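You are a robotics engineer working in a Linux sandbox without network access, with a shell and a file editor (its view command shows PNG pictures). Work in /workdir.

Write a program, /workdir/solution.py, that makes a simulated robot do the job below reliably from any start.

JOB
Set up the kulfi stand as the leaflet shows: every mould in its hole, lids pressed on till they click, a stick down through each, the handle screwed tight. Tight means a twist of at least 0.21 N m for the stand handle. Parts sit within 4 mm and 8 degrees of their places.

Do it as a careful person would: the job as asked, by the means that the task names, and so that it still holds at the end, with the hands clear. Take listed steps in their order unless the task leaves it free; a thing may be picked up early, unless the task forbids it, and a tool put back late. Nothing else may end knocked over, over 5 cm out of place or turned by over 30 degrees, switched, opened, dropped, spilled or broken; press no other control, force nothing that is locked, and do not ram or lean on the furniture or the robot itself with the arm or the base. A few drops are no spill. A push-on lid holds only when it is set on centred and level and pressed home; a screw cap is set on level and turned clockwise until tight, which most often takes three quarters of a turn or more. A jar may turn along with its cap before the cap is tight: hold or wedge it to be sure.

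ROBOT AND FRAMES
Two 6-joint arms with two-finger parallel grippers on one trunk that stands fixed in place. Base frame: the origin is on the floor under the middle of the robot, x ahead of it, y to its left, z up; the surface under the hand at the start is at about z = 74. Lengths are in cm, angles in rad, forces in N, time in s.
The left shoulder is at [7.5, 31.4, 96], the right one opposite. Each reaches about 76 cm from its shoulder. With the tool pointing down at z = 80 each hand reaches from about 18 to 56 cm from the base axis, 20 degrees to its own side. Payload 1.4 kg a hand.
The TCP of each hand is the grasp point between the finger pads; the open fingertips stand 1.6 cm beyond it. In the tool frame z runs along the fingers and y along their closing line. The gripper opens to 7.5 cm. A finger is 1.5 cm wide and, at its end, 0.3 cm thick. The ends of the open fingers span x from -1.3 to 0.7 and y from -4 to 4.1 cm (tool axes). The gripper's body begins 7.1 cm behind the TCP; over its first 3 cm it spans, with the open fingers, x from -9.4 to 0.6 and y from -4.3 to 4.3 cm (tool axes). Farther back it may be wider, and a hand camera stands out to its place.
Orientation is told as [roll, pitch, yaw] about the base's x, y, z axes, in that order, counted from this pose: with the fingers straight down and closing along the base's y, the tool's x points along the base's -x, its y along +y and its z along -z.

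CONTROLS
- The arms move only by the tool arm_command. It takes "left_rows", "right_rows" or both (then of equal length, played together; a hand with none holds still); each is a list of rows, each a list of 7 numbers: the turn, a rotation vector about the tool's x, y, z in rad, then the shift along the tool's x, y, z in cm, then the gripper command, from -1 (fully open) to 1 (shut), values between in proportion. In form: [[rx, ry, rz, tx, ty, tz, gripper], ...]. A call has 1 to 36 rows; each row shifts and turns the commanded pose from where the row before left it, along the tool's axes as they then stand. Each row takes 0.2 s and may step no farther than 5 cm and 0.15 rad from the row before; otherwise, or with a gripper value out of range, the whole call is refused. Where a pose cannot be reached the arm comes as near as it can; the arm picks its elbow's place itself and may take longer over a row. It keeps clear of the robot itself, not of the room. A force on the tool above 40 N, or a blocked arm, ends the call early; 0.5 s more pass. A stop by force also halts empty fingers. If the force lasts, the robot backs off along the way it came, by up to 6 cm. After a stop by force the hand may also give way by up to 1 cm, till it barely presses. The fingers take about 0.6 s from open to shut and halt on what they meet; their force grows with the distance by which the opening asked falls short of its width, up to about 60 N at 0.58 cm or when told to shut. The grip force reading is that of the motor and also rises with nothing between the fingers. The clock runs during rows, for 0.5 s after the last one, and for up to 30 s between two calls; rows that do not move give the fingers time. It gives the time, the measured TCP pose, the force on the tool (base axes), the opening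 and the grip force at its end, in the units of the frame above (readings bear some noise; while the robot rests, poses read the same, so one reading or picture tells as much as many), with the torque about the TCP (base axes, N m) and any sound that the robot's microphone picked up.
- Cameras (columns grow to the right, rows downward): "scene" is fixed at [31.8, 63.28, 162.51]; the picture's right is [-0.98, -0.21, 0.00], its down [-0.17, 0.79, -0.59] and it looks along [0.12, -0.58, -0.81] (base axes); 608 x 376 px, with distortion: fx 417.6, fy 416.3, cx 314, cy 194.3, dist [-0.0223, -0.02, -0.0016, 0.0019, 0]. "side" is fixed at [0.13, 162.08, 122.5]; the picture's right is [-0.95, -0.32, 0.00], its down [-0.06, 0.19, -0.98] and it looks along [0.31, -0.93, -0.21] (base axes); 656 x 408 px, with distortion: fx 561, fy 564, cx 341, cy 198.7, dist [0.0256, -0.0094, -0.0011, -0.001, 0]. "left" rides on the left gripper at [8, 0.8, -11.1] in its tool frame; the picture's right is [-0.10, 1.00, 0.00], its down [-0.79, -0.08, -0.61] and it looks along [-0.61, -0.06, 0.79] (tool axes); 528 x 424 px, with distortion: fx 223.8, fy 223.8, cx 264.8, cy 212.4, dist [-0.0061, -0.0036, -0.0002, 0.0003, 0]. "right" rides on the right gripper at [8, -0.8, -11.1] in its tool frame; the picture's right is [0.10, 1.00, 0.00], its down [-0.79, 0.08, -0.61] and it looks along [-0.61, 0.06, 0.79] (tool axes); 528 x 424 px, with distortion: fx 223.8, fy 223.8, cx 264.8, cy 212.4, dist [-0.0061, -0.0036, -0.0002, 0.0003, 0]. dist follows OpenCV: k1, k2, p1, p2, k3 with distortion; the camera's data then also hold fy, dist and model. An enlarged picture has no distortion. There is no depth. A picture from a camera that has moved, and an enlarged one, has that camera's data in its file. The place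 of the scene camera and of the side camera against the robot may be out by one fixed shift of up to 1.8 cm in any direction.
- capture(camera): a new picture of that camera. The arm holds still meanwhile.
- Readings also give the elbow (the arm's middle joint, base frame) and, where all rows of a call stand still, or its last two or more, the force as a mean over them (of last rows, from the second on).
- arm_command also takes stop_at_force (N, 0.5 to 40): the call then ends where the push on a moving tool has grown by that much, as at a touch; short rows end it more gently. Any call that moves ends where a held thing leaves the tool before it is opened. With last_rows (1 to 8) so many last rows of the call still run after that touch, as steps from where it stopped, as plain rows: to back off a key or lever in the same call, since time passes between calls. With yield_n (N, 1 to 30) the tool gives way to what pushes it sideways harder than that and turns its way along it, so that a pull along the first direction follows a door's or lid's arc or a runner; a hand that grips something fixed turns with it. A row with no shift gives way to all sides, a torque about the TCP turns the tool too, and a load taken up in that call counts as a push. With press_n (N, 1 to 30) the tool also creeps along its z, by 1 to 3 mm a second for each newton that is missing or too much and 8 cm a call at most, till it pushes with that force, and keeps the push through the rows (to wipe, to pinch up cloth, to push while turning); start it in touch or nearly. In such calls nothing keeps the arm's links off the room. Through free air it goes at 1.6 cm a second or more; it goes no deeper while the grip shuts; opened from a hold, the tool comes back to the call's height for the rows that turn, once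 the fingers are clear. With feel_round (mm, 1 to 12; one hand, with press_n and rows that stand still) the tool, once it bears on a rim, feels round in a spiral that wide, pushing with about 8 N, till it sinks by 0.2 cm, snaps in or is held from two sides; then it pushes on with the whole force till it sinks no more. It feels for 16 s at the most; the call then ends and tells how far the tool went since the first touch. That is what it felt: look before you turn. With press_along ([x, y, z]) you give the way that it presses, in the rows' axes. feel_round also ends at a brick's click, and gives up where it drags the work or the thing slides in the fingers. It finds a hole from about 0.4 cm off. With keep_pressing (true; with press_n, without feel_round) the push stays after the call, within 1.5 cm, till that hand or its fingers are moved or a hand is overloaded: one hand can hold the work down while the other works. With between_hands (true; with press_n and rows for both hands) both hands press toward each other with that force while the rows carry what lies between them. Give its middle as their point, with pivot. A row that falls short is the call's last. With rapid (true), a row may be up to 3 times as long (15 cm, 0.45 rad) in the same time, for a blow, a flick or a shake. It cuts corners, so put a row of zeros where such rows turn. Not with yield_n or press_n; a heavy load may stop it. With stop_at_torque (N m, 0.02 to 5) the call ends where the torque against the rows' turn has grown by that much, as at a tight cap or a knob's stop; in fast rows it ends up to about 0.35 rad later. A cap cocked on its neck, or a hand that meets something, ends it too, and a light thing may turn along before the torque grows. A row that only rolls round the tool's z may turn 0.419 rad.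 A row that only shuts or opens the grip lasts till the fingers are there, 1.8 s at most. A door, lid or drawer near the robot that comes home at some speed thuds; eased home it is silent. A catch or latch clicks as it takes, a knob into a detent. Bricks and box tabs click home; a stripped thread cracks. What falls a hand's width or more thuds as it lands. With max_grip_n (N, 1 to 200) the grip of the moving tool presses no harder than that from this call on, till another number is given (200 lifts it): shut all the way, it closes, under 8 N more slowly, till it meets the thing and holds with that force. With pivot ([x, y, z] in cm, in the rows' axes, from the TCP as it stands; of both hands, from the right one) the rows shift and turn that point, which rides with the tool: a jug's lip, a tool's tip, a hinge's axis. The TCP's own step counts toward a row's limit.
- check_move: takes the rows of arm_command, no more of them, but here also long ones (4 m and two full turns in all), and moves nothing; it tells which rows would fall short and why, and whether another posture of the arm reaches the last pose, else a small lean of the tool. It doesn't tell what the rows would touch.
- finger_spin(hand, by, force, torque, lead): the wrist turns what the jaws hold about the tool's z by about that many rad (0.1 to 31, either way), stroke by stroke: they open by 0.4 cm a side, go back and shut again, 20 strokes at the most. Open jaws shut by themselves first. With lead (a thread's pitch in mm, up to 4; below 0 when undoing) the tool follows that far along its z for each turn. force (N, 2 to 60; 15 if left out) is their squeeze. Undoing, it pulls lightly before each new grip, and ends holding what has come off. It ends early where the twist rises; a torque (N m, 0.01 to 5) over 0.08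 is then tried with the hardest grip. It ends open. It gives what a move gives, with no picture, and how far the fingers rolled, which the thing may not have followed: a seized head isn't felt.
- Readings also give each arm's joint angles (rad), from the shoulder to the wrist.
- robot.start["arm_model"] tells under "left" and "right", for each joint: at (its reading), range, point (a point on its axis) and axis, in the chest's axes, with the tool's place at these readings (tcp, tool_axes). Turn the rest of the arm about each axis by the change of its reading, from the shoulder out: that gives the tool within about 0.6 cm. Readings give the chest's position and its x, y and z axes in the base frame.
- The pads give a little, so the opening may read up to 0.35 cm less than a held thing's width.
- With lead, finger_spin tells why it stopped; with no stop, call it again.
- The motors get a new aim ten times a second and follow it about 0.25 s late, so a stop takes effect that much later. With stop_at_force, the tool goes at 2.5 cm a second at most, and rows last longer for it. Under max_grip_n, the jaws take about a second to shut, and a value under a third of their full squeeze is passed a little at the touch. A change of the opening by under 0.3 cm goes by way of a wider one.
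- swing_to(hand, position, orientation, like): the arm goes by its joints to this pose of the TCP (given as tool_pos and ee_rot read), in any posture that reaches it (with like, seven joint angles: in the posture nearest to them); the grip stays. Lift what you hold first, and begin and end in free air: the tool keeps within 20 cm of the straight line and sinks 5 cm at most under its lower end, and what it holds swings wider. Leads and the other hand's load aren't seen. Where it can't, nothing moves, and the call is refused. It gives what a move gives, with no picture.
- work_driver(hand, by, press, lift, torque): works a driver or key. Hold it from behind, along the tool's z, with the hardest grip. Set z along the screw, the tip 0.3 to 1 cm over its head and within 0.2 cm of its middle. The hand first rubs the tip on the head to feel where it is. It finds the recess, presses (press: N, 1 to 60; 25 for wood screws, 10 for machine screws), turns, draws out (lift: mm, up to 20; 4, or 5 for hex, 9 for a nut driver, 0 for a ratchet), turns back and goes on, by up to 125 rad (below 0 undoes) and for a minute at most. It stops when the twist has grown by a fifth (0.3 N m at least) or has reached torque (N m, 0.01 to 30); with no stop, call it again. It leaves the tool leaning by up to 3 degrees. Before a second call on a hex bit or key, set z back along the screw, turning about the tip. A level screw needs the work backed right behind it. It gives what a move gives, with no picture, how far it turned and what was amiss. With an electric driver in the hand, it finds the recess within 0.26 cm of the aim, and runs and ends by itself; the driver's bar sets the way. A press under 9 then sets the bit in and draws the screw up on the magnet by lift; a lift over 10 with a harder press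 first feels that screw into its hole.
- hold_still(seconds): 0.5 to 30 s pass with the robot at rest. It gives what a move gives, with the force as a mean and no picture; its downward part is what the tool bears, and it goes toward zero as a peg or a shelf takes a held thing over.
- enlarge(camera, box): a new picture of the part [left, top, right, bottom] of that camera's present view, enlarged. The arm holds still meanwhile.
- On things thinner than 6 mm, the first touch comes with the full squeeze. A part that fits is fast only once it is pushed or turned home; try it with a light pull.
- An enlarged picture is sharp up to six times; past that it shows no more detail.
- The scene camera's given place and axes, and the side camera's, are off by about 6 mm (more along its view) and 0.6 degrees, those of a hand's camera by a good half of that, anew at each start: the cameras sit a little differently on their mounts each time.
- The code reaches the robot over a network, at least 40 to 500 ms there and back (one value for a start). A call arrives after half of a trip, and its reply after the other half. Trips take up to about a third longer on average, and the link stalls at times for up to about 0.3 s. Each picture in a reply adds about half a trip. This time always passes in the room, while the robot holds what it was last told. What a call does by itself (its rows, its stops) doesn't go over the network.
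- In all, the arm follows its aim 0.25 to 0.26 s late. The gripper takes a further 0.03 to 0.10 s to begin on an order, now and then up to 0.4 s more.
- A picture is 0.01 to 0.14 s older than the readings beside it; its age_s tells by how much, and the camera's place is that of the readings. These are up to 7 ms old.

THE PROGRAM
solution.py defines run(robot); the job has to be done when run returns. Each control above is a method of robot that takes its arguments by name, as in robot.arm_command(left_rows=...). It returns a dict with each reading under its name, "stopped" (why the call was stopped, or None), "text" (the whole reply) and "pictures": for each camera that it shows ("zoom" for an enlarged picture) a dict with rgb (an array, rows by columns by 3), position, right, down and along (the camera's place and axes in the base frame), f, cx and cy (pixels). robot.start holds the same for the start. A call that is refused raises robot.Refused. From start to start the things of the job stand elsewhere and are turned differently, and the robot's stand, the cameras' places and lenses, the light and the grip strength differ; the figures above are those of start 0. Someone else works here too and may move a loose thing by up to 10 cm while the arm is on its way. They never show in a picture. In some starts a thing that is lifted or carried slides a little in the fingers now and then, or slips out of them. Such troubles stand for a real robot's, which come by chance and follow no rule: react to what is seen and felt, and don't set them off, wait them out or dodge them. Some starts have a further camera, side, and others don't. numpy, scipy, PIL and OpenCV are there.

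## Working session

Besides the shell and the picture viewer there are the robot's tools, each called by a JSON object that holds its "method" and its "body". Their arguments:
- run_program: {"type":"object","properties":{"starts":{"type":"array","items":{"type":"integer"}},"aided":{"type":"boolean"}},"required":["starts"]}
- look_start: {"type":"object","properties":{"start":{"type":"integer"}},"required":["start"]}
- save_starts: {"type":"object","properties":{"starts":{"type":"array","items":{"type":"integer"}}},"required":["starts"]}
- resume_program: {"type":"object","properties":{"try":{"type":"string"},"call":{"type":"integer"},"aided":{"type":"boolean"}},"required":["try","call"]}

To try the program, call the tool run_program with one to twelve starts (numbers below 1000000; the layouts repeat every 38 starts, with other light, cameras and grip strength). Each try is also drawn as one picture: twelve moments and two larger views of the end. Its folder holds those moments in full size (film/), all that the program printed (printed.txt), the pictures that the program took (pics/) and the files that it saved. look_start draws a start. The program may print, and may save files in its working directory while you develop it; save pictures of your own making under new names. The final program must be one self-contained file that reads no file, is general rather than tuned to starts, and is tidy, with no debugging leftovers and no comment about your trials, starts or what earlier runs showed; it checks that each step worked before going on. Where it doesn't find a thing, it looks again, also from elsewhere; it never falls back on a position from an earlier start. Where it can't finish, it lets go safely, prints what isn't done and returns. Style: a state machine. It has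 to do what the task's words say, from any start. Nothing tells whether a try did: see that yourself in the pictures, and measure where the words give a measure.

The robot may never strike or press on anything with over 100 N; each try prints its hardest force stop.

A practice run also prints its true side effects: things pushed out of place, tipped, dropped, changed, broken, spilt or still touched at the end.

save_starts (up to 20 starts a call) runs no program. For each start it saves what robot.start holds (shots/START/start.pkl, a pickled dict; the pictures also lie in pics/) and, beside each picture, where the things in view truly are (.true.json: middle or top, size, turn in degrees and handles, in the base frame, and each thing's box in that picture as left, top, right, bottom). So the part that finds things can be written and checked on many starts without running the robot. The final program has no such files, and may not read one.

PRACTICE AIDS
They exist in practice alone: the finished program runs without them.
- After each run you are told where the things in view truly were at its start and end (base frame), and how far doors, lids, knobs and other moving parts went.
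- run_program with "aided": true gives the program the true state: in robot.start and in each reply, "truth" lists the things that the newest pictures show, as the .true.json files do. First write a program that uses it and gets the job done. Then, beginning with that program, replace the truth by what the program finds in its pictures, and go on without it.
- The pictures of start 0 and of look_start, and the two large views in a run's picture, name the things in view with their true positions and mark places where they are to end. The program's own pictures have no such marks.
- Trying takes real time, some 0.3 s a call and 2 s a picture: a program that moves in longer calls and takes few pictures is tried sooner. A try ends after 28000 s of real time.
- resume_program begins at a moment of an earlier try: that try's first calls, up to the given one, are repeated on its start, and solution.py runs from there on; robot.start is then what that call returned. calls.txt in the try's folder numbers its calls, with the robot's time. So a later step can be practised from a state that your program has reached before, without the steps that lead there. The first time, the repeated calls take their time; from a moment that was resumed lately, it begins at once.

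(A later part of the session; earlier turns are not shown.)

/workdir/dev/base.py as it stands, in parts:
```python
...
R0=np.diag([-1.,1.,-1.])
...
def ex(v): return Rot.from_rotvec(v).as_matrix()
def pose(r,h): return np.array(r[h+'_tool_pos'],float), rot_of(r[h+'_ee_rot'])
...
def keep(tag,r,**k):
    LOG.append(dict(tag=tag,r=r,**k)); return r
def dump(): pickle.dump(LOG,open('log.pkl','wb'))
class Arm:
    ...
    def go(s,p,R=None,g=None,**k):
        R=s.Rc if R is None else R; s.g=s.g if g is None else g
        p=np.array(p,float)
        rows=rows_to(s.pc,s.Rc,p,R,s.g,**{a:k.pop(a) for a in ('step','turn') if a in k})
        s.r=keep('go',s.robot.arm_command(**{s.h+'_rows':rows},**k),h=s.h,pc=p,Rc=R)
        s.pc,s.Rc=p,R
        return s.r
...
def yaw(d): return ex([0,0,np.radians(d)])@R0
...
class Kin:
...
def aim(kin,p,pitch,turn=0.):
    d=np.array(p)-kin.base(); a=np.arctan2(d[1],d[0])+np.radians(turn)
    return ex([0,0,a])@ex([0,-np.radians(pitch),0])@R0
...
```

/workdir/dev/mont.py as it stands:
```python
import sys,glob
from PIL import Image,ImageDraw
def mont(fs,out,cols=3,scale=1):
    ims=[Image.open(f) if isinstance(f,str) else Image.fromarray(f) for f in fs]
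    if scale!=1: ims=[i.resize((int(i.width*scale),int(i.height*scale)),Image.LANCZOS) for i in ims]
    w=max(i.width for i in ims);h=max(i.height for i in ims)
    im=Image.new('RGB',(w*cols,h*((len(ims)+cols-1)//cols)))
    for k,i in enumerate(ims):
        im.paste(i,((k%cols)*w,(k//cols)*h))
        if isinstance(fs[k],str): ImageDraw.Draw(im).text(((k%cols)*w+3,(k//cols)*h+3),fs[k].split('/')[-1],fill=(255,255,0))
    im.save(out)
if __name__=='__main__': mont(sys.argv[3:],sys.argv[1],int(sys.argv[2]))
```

View /workdir/pics/a.png

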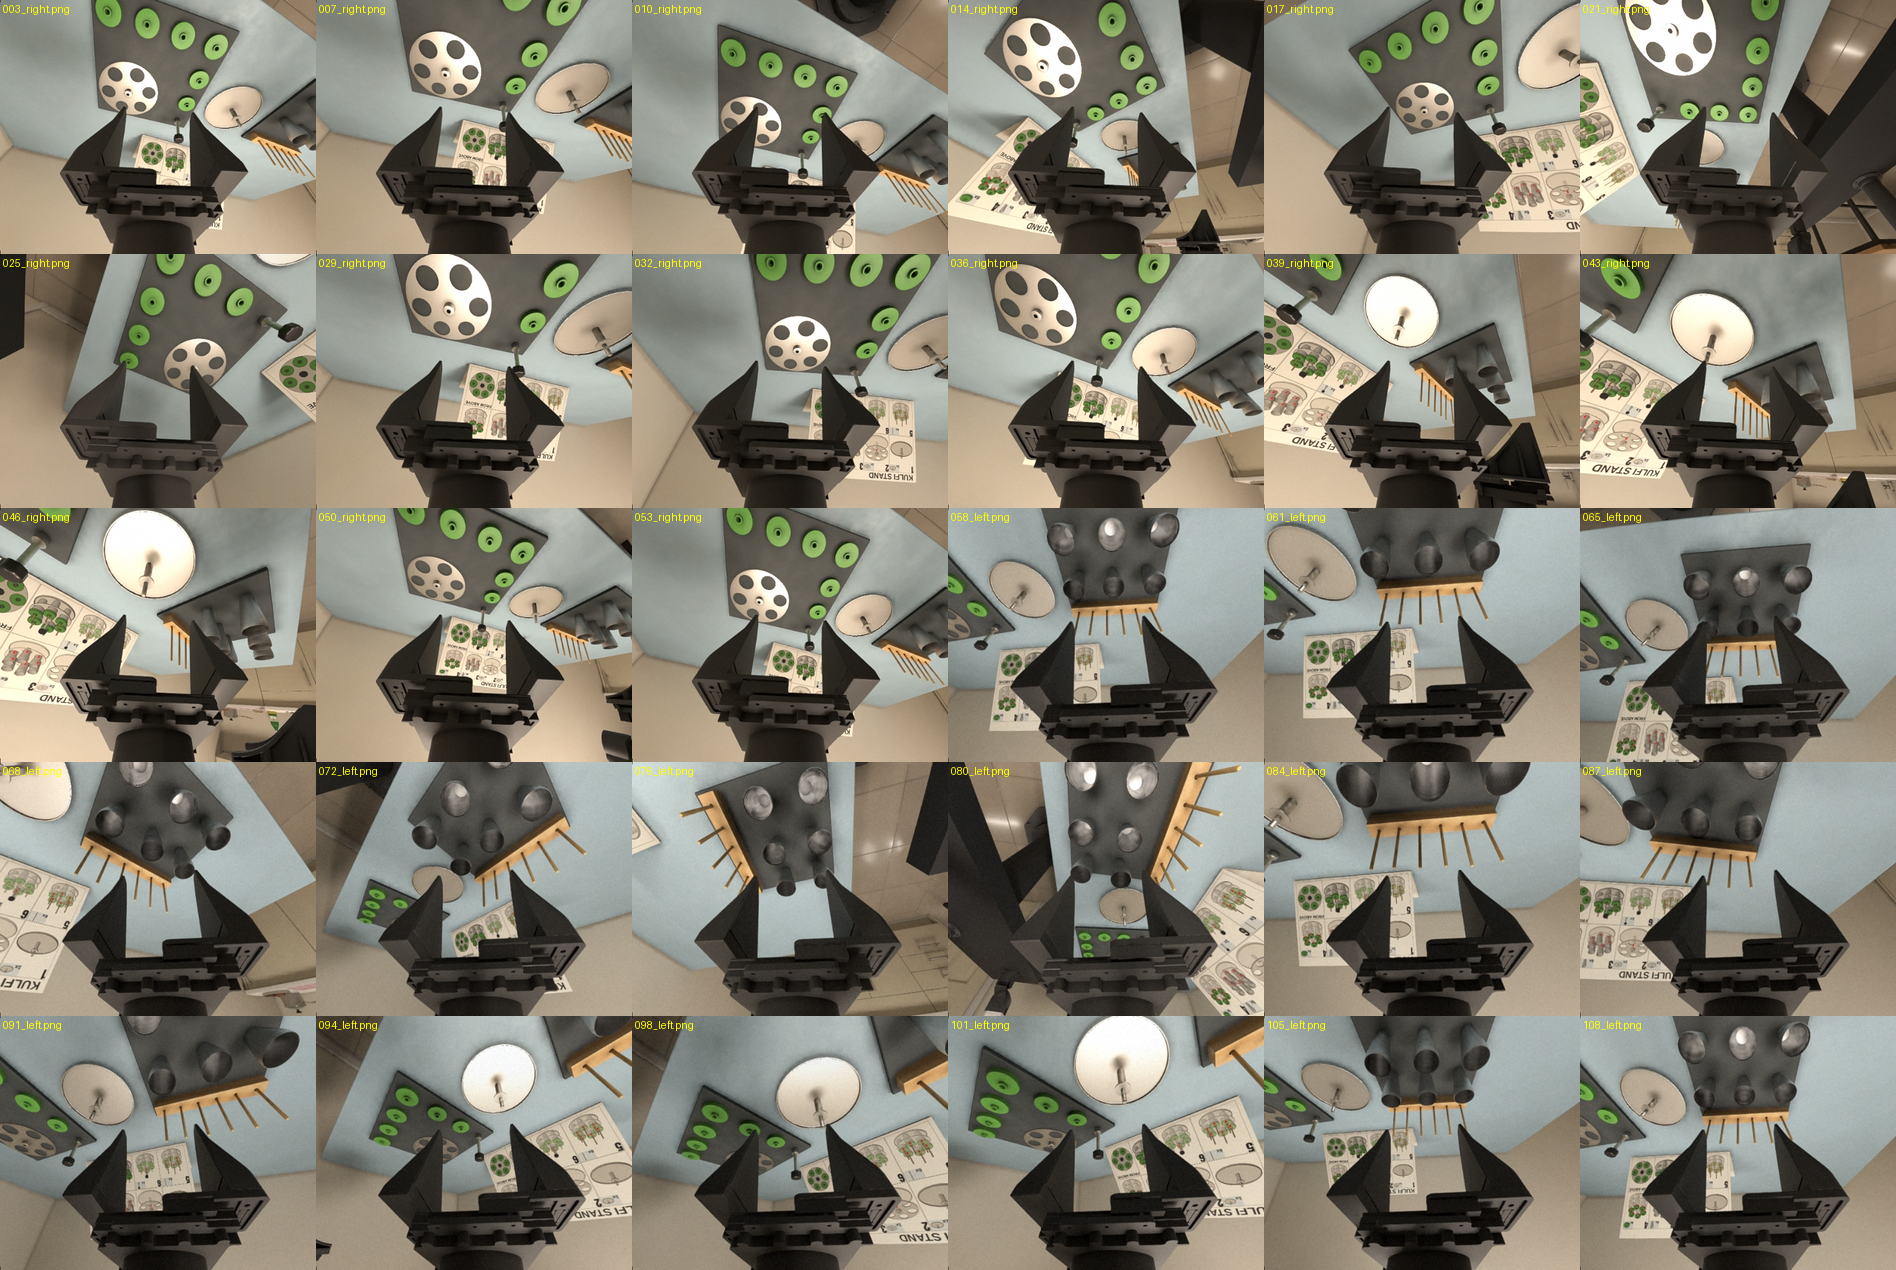

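```bash
cd /workdir; cat > dev/vis.py <<'E'
from base import *
class View:
    def __init__(s,pic):
        s.rgb=np.ascontiguousarray(pic['rgb']); s.h,s.w=s.rgb.shape[:2]
        s.p=np.array(pic['position'],float); s.R=Rot.from_matrix(np.array([pic['right'],pic['down'],pic['along']]).T).as_matrix()
        s.f=np.array([pic['f'],pic.get('fy',pic['f'])]); s.c=np.array([pic['cx'],pic['cy']]); s.k=np.array(pic.get('dist',np.zeros(5)),float)
        s.img=s.rgb.astype(np.float32)
        s.p0,s.R0=s.p.copy(),s.R.copy()
    def pix(s,P,p=None,R=None):
        X=(P-(s.p if p is None else p))@(s.R if R is None else R)
        z=np.maximum(X[...,2],0.5); x=X[...,0]/z; y=X[...,1]/z
        k1,k2,p1,p2,k3=s.k; r2=np.minimum(x*x+y*y,3.); g=1+r2*(k1+r2*(k2+r2*k3))
        return np.stack([x*g+2*p1*x*y+p2*(r2+2*x*x),y*g+p1*(r2+2*y*y)+2*p2*x*y],-1)*s.f+s.c
    def ray(s,uv):
        K=np.array([[s.f[0],0,s.c[0]],[0,s.f[1],s.c[1]],[0,0,1]])
        x=cv2.undistortPoints(np.array(uv,float).reshape(-1,1,2),K,s.k).reshape(-1,2)
        return np.c_[x,np.ones(len(x))]@s.R.T
    def on(s,uv,z):
        d=s.ray(uv); return s.p+d*((z-s.p[2])/d[:,2:])
    def flat(s,x0,x1,y0,y1,z,ppc=8):
        X,Y=np.meshgrid(np.arange(x0,x1,1/ppc),np.arange(y0,y1,1/ppc),indexing='ij')
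        uv=s.pix(np.stack([X,Y,np.full_like(X,z)],-1)).astype(np.float32)
        return cv2.remap(s.rgb,uv[...,0],uv[...,1],cv2.INTER_LINEAR)
def ring(c,r,n=48):
    a=np.arange(n)*2*np.pi/n; u=np.c_[np.cos(a),np.sin(a),0*a]
    return np.asarray(c)+r*u, np.c_[-u[:,1],u[:,0],0*a]
def seg(a,b,n=20):
    t=(np.arange(n)+.5)[:,None]/n; a=np.asarray(a,float);b=np.asarray(b,float)
    return a+t*(b-a), np.tile((b-a)/np.linalg.norm(b-a),(n,1))
def draw(v,curves,scale=2,img=None,col=(255,0,0)):
    im=cv2.resize(v.rgb,None,fx=scale,fy=scale,interpolation=cv2.INTER_CUBIC) if img is None else img
    for c in curves:
        for u in v.pix(c[0]):
            x,y=np.round((u+.5)*scale-.5).astype(int)
            if 0<=x<im.shape[1] and 0<=y<im.shape[0]: cv2.circle(im,(int(x),int(y)),1,col,-1)
    return im
def pic_of(r): return next(iter(r['pictures'].values()))
E
python3 - <<'E'
import sys; sys.path.insert(0,'dev')
from vis import *
from mont import mont
out=[]
for s in (0,3,9):
    L=pickle.load(open(f'runs/007_start{s}/log.pkl','rb')); st=L[0]['r']
    print([l for l in st['pictures']['right']['dist']], st['pictures']['right']['f'], st['pictures']['right']['cx'],st['pictures']['right']['cy'])
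    for h in ('right','left'):
        p,R=pose(st,h); v=View(st['pictures'][h]); print(h,R.T@(v.p-p),(R.T@v.R).T.ravel())
    V=[e for e in L if e['tag']=='view']
    for i in (0,10,15):
        v=View(pic_of(V[i]['r'])); cs=[]
        for t in st['truth']:
            c=np.array(t['centre']); n=t['name']
            z={'kulfi stand':75,'holder plate':75.4,'kulfi mould':84,'bamboo stick':88.2,'mould lid':76.4}[n]
            cs.append(ring([c[0],c[1],z],t['size'][0]/2))
        out.append(draw(v,cs,1))
mont(out,'pics/a.png',3)
import json
for s in range(0,38):
    st=pickle.load(open(f'shots/{s}/start.pkl','rb')); o=''
    for h in ('right','left'):
        p,R=pose(st,h); v=View(st['pictures'][h]); o+=f"{R.T@(v.p-p)} {(R.T@v.R)[:,2]} "
    if s%3==0: print(s,o,st['chest position'],st['arm_model']['right']['point'][0])
E
```

```text
[np.float64(-0.0061), np.float64(-0.0036), np.float64(-0.0002), np.float64(0.0003), np.float64(0.0)] 223.8 264.8 212.4
right [  8.049  -0.749 -11.062] [ 0.096  0.995  0.    -0.788  0.076 -0.611 -0.609  0.059  0.791]
left [  8.126   0.775 -11.15 ] [-0.099  0.995 -0.001 -0.787 -0.079 -0.611 -0.609 -0.059  0.791]
[np.float64(-0.0061), np.float64(-0.0036), np.float64(-0.0002), np.float64(0.0003), np.float64(0.0)] 223.8 264.8 212.4
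right [  8.059  -0.726 -11.035] [ 0.097  0.995  0.001 -0.787  0.077 -0.612 -0.609  0.059  0.791]
left [  8.081   0.7   -11.186] [-0.098  0.995  0.001 -0.787 -0.077 -0.612 -0.609 -0.061  0.791]
[np.float64(-0.0061), np.float64(-0.0036), np.float64(-0.0002), np.float64(0.0003), np.float64(0.0)] 223.8 264.8 212.4
right [  8.076  -0.75  -11.042] [ 0.098  0.995  0.    -0.787  0.078 -0.612 -0.609  0.06   0.791]
left [  8.011   0.704 -11.173] [-0.097  0.995  0.    -0.786 -0.076 -0.613 -0.61  -0.059  0.79 ]
0 [  8.049  -0.749 -11.062] [-0.609  0.059  0.791] [  8.126   0.775 -11.15 ] [-0.609 -0.059  0.791]  [-0.01, -0.01, 96.0] [6.0, -30.0, -4.09]
3 [  8.059  -0.726 -11.035] [-0.609  0.059  0.791] [  8.081   0.7   -11.186] [-0.609 -0.061  0.791]  [-0.01, -0.0, 95.99] [6.0, -30.0, -4.09]
6 [  8.029  -0.832 -11.056] [-0.609  0.06   0.791] [  7.974   0.73  -11.155] [-0.609 -0.06   0.791]  [0.0, -0.01, 96.01] [6.0, -30.0, -4.09]
9 [  8.076  -0.75  -11.042] [-0.609  0.06   0.791] [  8.011   0.704 -11.173] [-0.61  -0.059  0.79 ]  [-0.02, 0.01, 96.01] [6.0, -30.0, -4.09]
12 [  8.006  -0.804 -11.051] [-0.609  0.059  0.791] [  8.054   0.862 -11.158] [-0.61 -0.06  0.79]  [0.01, -0.01, 96.0] [6.0, -30.0, -4.09]
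15 [  7.985  -0.789 -11.06 ] [-0.609  0.059  0.791] [  8.113   0.844 -11.172] [-0.609 -0.06   0.791]  [0.01, -0.0, 96.01] [6.0, -30.0, -4.09]
18 [  8.021  -0.762 -11.084] [-0.607  0.06   0.792] [  8.109   0.742 -11.181] [-0.607 -0.059  0.793]  [-0.01, 0.01, 96.01] [6.0, -30.0, -4.09]
21 [  8.03   -0.821 -11.048] [-0.61   0.059  0.79 ] [  7.998   0.871 -11.209] [-0.61 -0.06  0.79]  [-0.0, 0.02, 96.01] [6.0, -30.0, -4.09]
24 [  7.986  -0.764 -11.088] [-0.608  0.06   0.792] [  8.121   0.82  -11.173] [-0.609 -0.059  0.791]  [0.01, 0.01, 96.01] [6.0, -30.0, -4.09]
27 [  8.032  -0.736 -11.024] [-0.61   0.06   0.791] [  8.151   0.774 -11.193] [-0.61 -0.06  0.79]  [0.01, 0.01, 96.0] [6.0, -30.0, -4.09]
30 [  8.022  -0.767 -11.039] [-0.61   0.059  0.79 ] [  8.125   0.827 -11.197] [-0.609 -0.06   0.791]  [-0.0, 0.0, 96.0] [6.0, -30.0, -4.09]
33 [  8.052  -0.804 -11.08 ] [-0.61  0.06  0.79] [  7.981   0.788 -11.157] [-0.611 -0.059  0.79 ]  [-0.01, 0.0, 95.99] [6.0, -30.0, -4.09]
36 [  8.032  -0.846 -11.068] [-0.609  0.061  0.791] [  7.977   0.852 -11.166] [-0.609 -0.057  0.791]  [-0.0, 0.01, 96.01] [6.0, -30.0, -4.09]
```

View /workdir/pics/a.png

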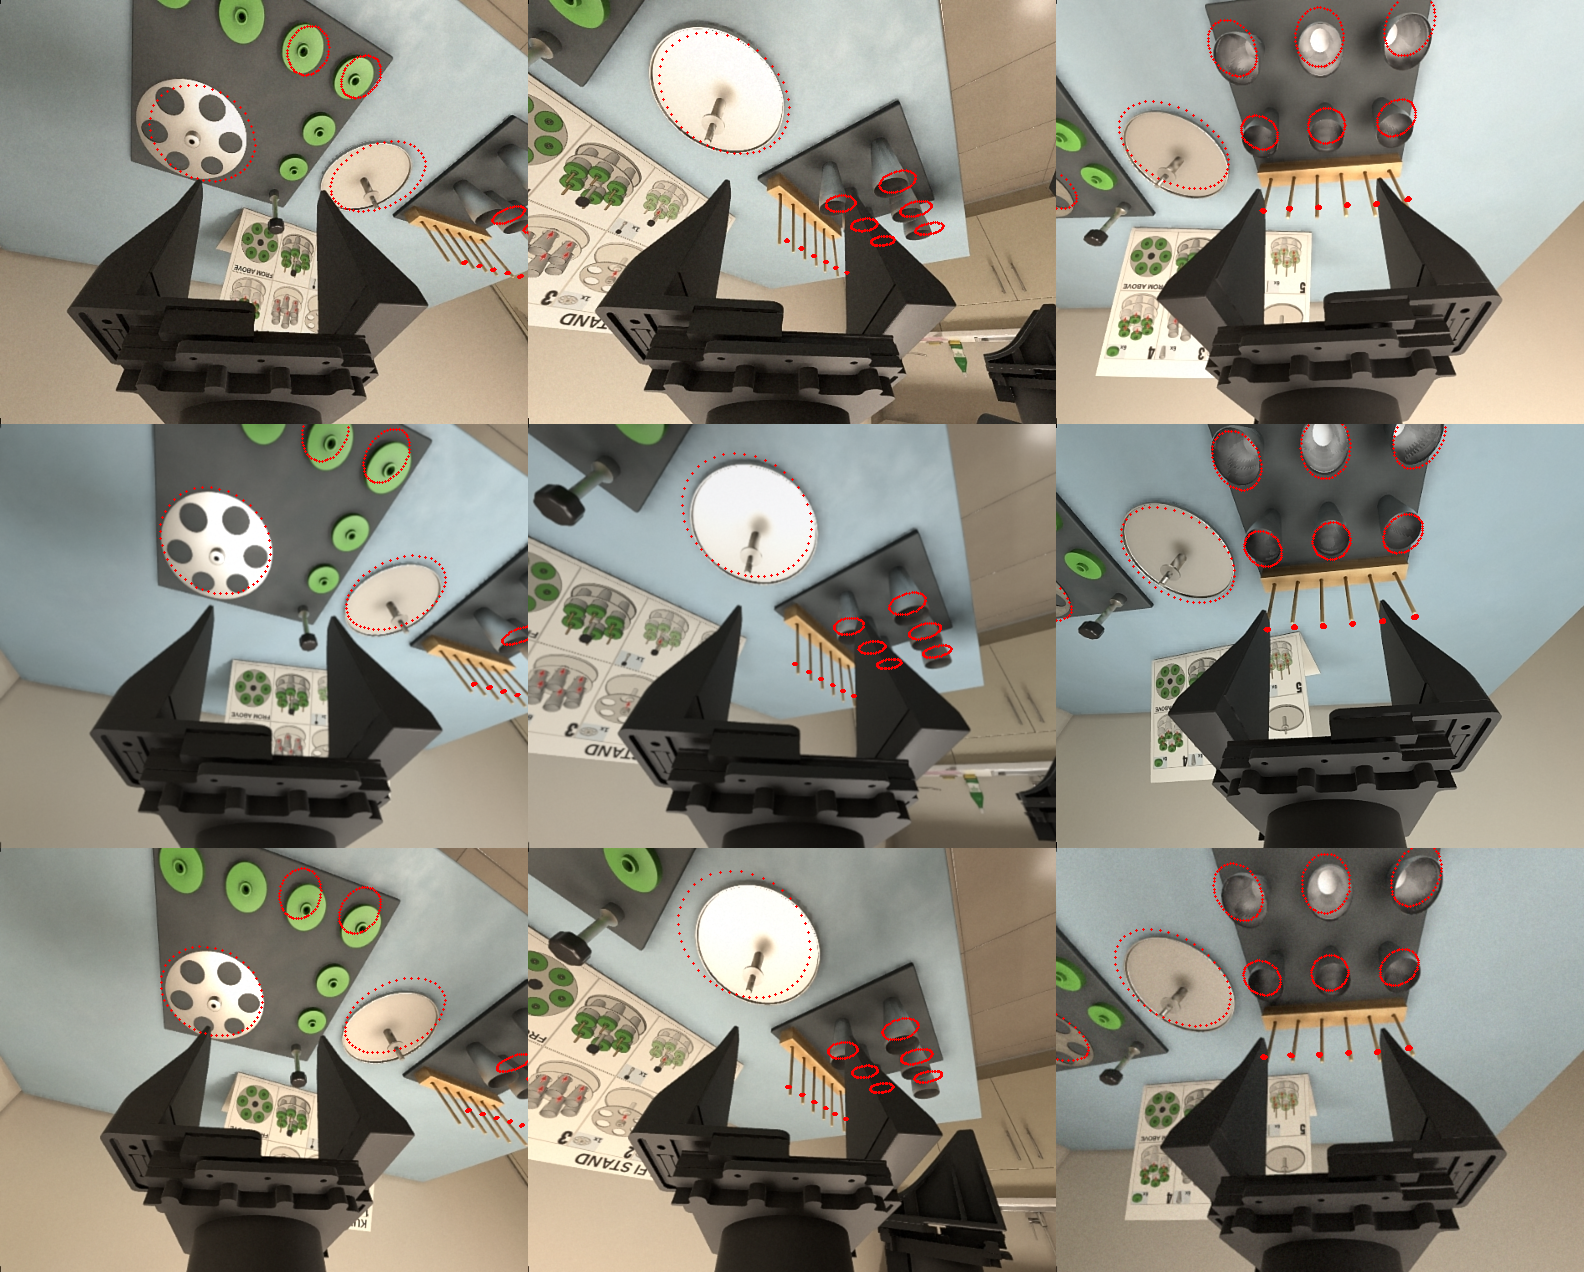

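```bash
cd /workdir; cat > dev/e5.py <<'E'
def run(robot):
    keep('start',robot.start)
    Rr=Arm(robot,'right'); L=Arm(robot,'left'); kr=Kin(robot.start,'right'); kl=Kin(robot.start,'left')
    for A,k,sg in ((Rr,kr,-1),(L,kl,1)):
        p=np.array([38,52*sg,82.]); A.go([36,52*sg,97],aim(k,p,0)); A.go(p,aim(k,p,0))
        for g in (-1,-0.5,0,0.5,0.85,1):
            A.go(p,g=g); r=robot.hold_still(seconds=1.0)
            keep('full',robot.capture(camera=A.h),h=A.h,rd=r)
            if g in (-1,0,1): keep('zoom',robot.enlarge(camera=A.h,box=[176,150,352,290]),h=A.h,rd=r)
        A.go([36,52*sg,97],g=-1)
    Rr.go([36,-8,96],yaw(0)); L.go([36,14,97],ex([0,0,-np.pi/2])@ex([0,-0.7,0])@R0)
    r=robot.hold_still(seconds=1.0); keep('other',robot.capture(camera='left'),h='left',rd=r)
    keep('other',robot.enlarge(camera='left',box=[176,80,352,220]),h='left',rd=r)
    dump()
E
cat dev/base.py dev/e5.py > solution.py
```

```text
(no output)
```

{"method": "run_program", "body": {"starts": [9], "aided": true}}

```text
start 9: the program ran to its end; ended at 57 s after 53 calls; force stops 0; side effects: none; picture: runs/008_start9/film.png
truly, at the start (base frame, cm): kulfi stand middle [49.5, 6.6, 78.1], turned -90.0 degrees; holder plate middle [56.1, -26.2, 76.0], turned -69.0 degrees; kulfi mould middle [36.5, 40.2, 79.6], turned -90.0 degrees; kulfi mould middle [36.5, 32.0, 79.6], turned -90.0 degrees; kulfi mould middle [36.5, 23.8, 79.6], turned -90.0 degrees; kulfi mould middle [45.0, 40.2, 79.6], turned -90.0 degrees; kulfi mould middle [45.0, 32.0, 79.6], turned -90.0 degrees; kulfi mould middle [45.0, 23.8, 79.6], turned -90.0 degrees; bamboo stick middle [54.3, 42.2, 81.7], turned -90.0 degrees; bamboo stick middle [54.7, 38.0, 81.7], turned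 -90.0 degrees; bamboo stick middle [54.5, 34.0, 81.7], turned -90.0 degrees; bamboo stick middle [54.5, 30.0, 81.7], turned -90.0 degrees; bamboo stick middle [54.3, 26.0, 81.7], turned -90.0 degrees; bamboo stick middle [54.3, 22.2, 81.7], turned -90.0 degrees; mould lid middle [36.5, -10.8, 76.2], turned -83.0 degrees; mould lid middle [37.5, -18.6, 76.2], turned -83.0 degrees
truly, at the end (base frame, cm): kulfi stand middle [49.5, 6.6, 78.1], turned -90.0 degrees; holder plate middle [56.1, -26.2, 76.0], turned -69.0 degrees; kulfi mould middle [36.5, 40.2, 79.6], turned -90.0 degrees; kulfi mould middle [36.5, 32.0, 79.6], turned -90.0 degrees; kulfi mould middle [36.5, 23.8, 79.6], turned -90.0 degrees; kulfi mould middle [45.0, 40.2, 79.6], turned -90.0 degrees; kulfi mould middle [45.0, 32.0, 79.6], turned -90.0 degrees; kulfi mould middle [45.0, 23.8, 79.6], turned -90.0 degrees; bamboo stick middle [54.3, 42.2, 81.7], turned -90.0 degrees; bamboo stick middle [54.7, 38.0, 81.7], turned -90.0 degrees; bamboo stick middle [54.5, 34.0, 81.7], turned -90.0 degrees; bamboo stick middle [54.5, 30.0, 81.7], turned -90.0 degrees; bamboo stick middle [54.3, 26.0, 81.7], turned -90.0 degrees; bamboo stick middle [54.3, 22.2, 81.7], turned -90.0 degrees; mould lid middle [36.5, -10.8, 76.2], turned -83.0 degrees; mould lid middle [37.5, -18.6, 76.2], turned -83.0 degrees
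```

```bash
cd /workdir; d=$(ls -d runs/* | tail -1); python3 - <<E
import sys; sys.path.insert(0,'dev')
from vis import *
from mont import mont
L=pickle.load(open('$d/log.pkl','rb'))
ims=[(255*(pic_of(e['r'])['rgb']/255)**0.55).astype(np.uint8) for e in L if (e['tag'] in ('zoom','full') and e['h']=='right') or e['tag']=='other']
print([e['rd']['right_gripper_width'] for e in L if e['tag']=='full' and e['h']=='right'])
mont([ims[i] for i in (0,1,3,4,7,8,9,10)],'pics/a.png',3,1.25)
E
```

```text
[7.5, 5.6, 3.8, 1.9, 0.6, 0.0]
```

View /workdir/pics/a.png

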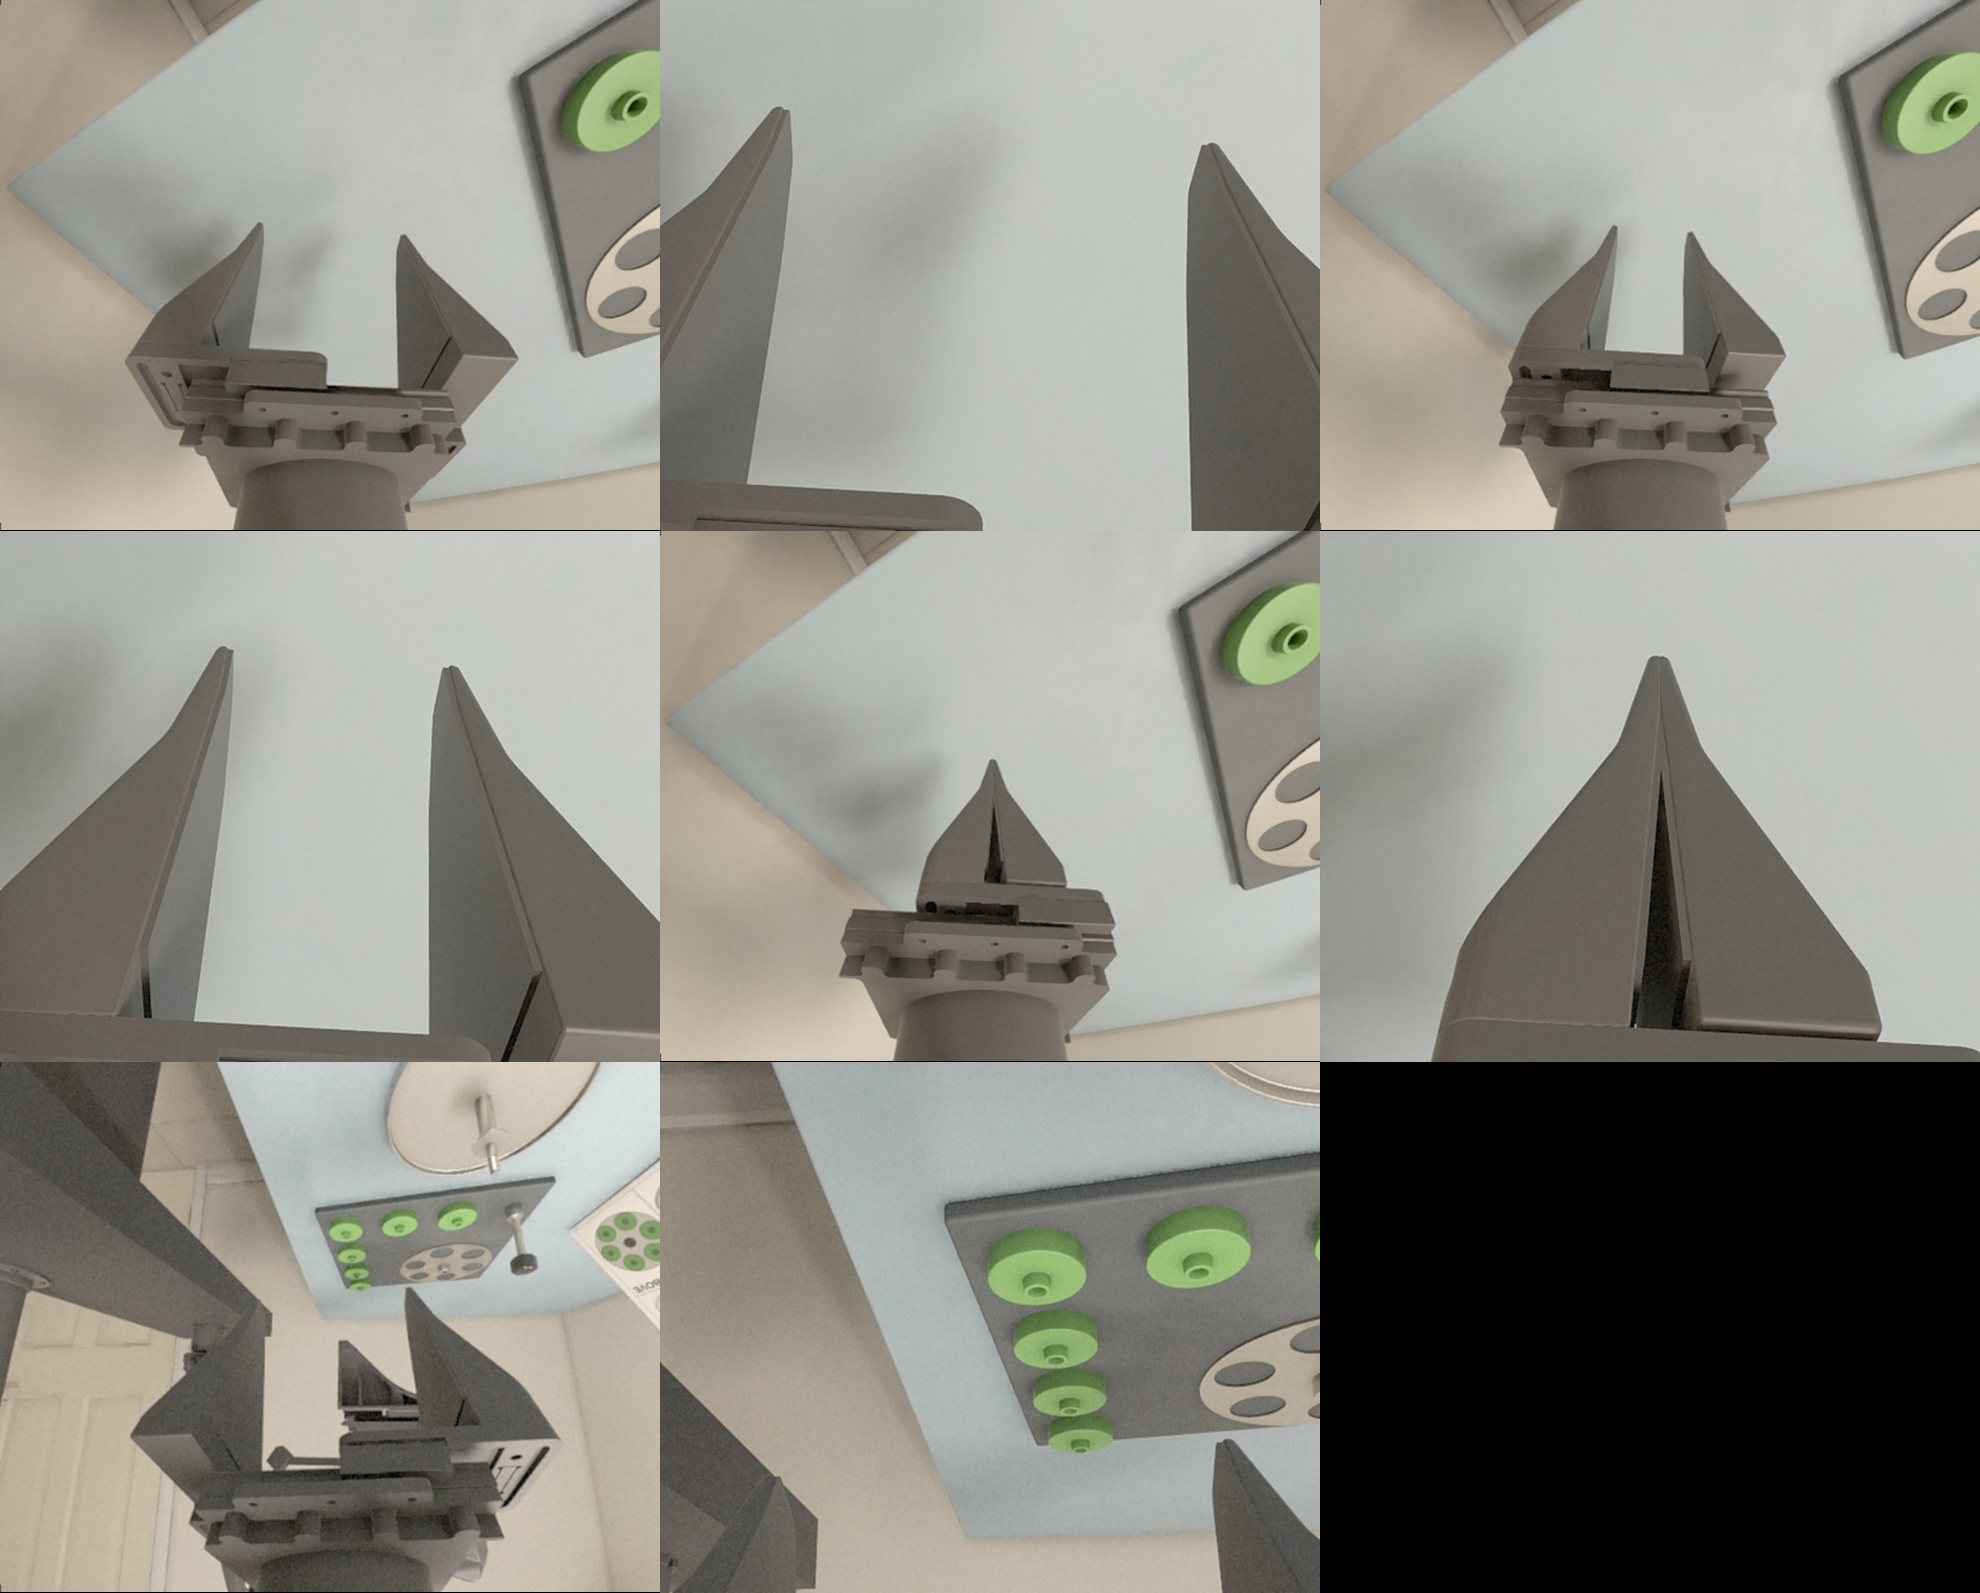

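```bash
cd /workdir; python3 - <<'E'
import sys; sys.path.insert(0,'dev')
from vis import *
from mont import mont
L=pickle.load(open('runs/008_start9/log.pkl','rb'))
Z=[e for e in L if e['tag']=='zoom' and e['h']=='right']
def tv(e):
    v=View(pic_of(e['r'])); p,R=pose(e['rd'],e['h']); v.p=R.T@(v.p-p); v.R=R.T@v.R; return v
V=[tv(e) for e in Z]; W=[e['rd']['right_gripper_width'] for e in Z]
off=[(660,0),(0,530),(1320,530)]
def tri(obs,side):
    A=np.zeros((3,3));b=np.zeros(3)
    for i,(x,y) in obs.items():
        v=V[i]; d=v.ray([((x-off[i][0]+.5)/1.25-.5,(y-off[i][1]+.5)/1.25-.5)])[0]; d/=np.linalg.norm(d); M=np.eye(3)-np.outer(d,d)
        A+=M; b+=M@(v.p-np.array([0,side*W[i]/2,0]))
    return np.linalg.solve(A,b)
for n,o,s in [('Ltip',{0:(789,110),1:(232,651),2:(1659,658)},-1),('Lfar',{0:(792,160),1:(232,700)},-1),('Lknee',{0:(708,190),1:(167,735),2:(1618,745)},-1),('Lfar2',{0:(782,260),1:(223,805)},-1),
   ('Lpadroot',{1:(141,947),2:(1636,955)},-1),
   ('Rtip',{0:(1203,146),1:(443,668),2:(1659,658)},1),('Rfar',{0:(1189,193),1:(434,714)},1),('Rknee',{0:(1277,225),1:(510,757),2:(1702,748)},1),('Rpadroot',{1:(536,972),2:(1683,962)},1)]:
    print(n,tri(o,s))
e=[e for e in L if e['tag']=='other'][0]
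im=pic_of(e['r'])['rgb'][200:345,190:400]; im=(255*(im/255)**0.5).astype(np.uint8)
mont([im],'pics/a.png',1,5)
E
```

```text
Ltip [0.466 0.065 2.047]
Lfar [-0.581  0.075  2.041]
Lknee [ 0.604 -0.599 -0.812]
Lfar2 [-1.875  0.09   0.624]
Lpadroot [ 0.861 -0.256 -5.087]
Rtip [0.427 0.075 2.119]
Rfar [-0.684  0.109  2.233]
Rknee [ 0.51   0.766 -0.515]
Rpadroot [ 0.947  0.25  -5.181]
```

View /workdir/pics/a.png

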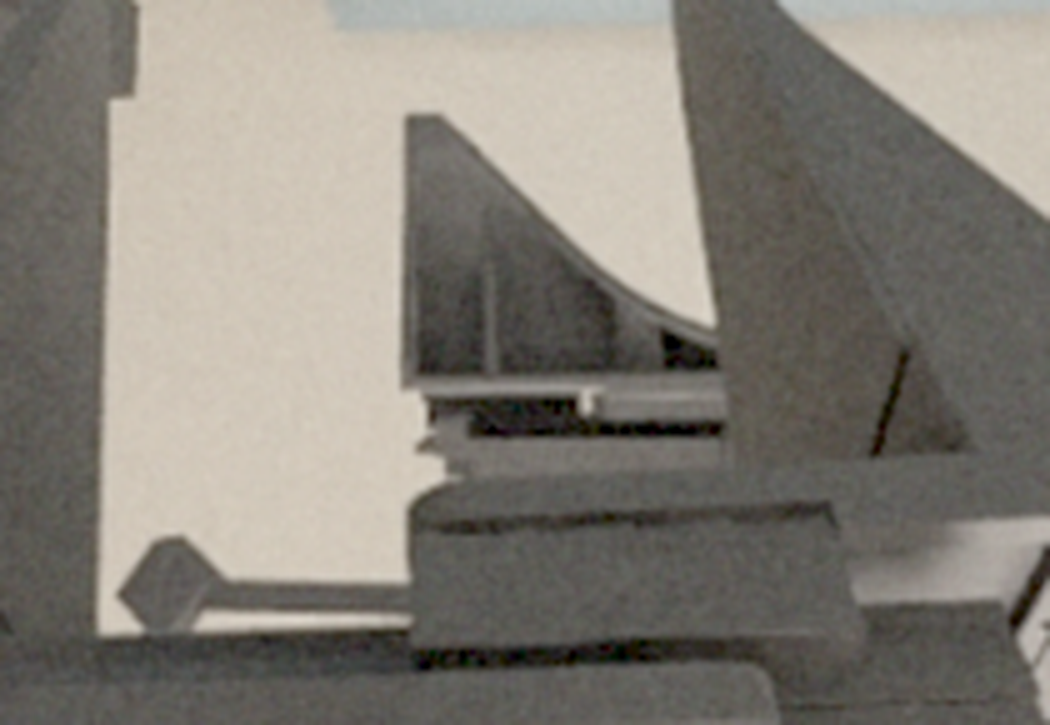

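```bash
cd /workdir; python3 - <<'E'
import sys; sys.path.insert(0,'dev')
from vis import *
from mont import mont
out=[]
for s,z in ((9,75.2),(9,74.0)):
    st=pickle.load(open(f'shots/{s}/start.pkl','rb')); v=View(st['pictures']['scene'])
    im=v.flat(15,90,-50,60,z,8).copy()
    for x in range(20,90,10): cv2.line(im,(0,(x-15)*8),(880,(x-15)*8),(255,0,0),1); cv2.putText(im,str(x),(2,(x-15)*8-2),0,.4,(255,255,0))
    for y in range(-40,60,10): cv2.line(im,((y+50)*8,0),((y+50)*8,600),(255,0,0),1); cv2.putText(im,str(y),((y+50)*8+2,12),0,.4,(255,255,0))
    out.append(im)
mont(out[:1],'pics/a.png',1,1.7)
E
```

```text
(no output)
```

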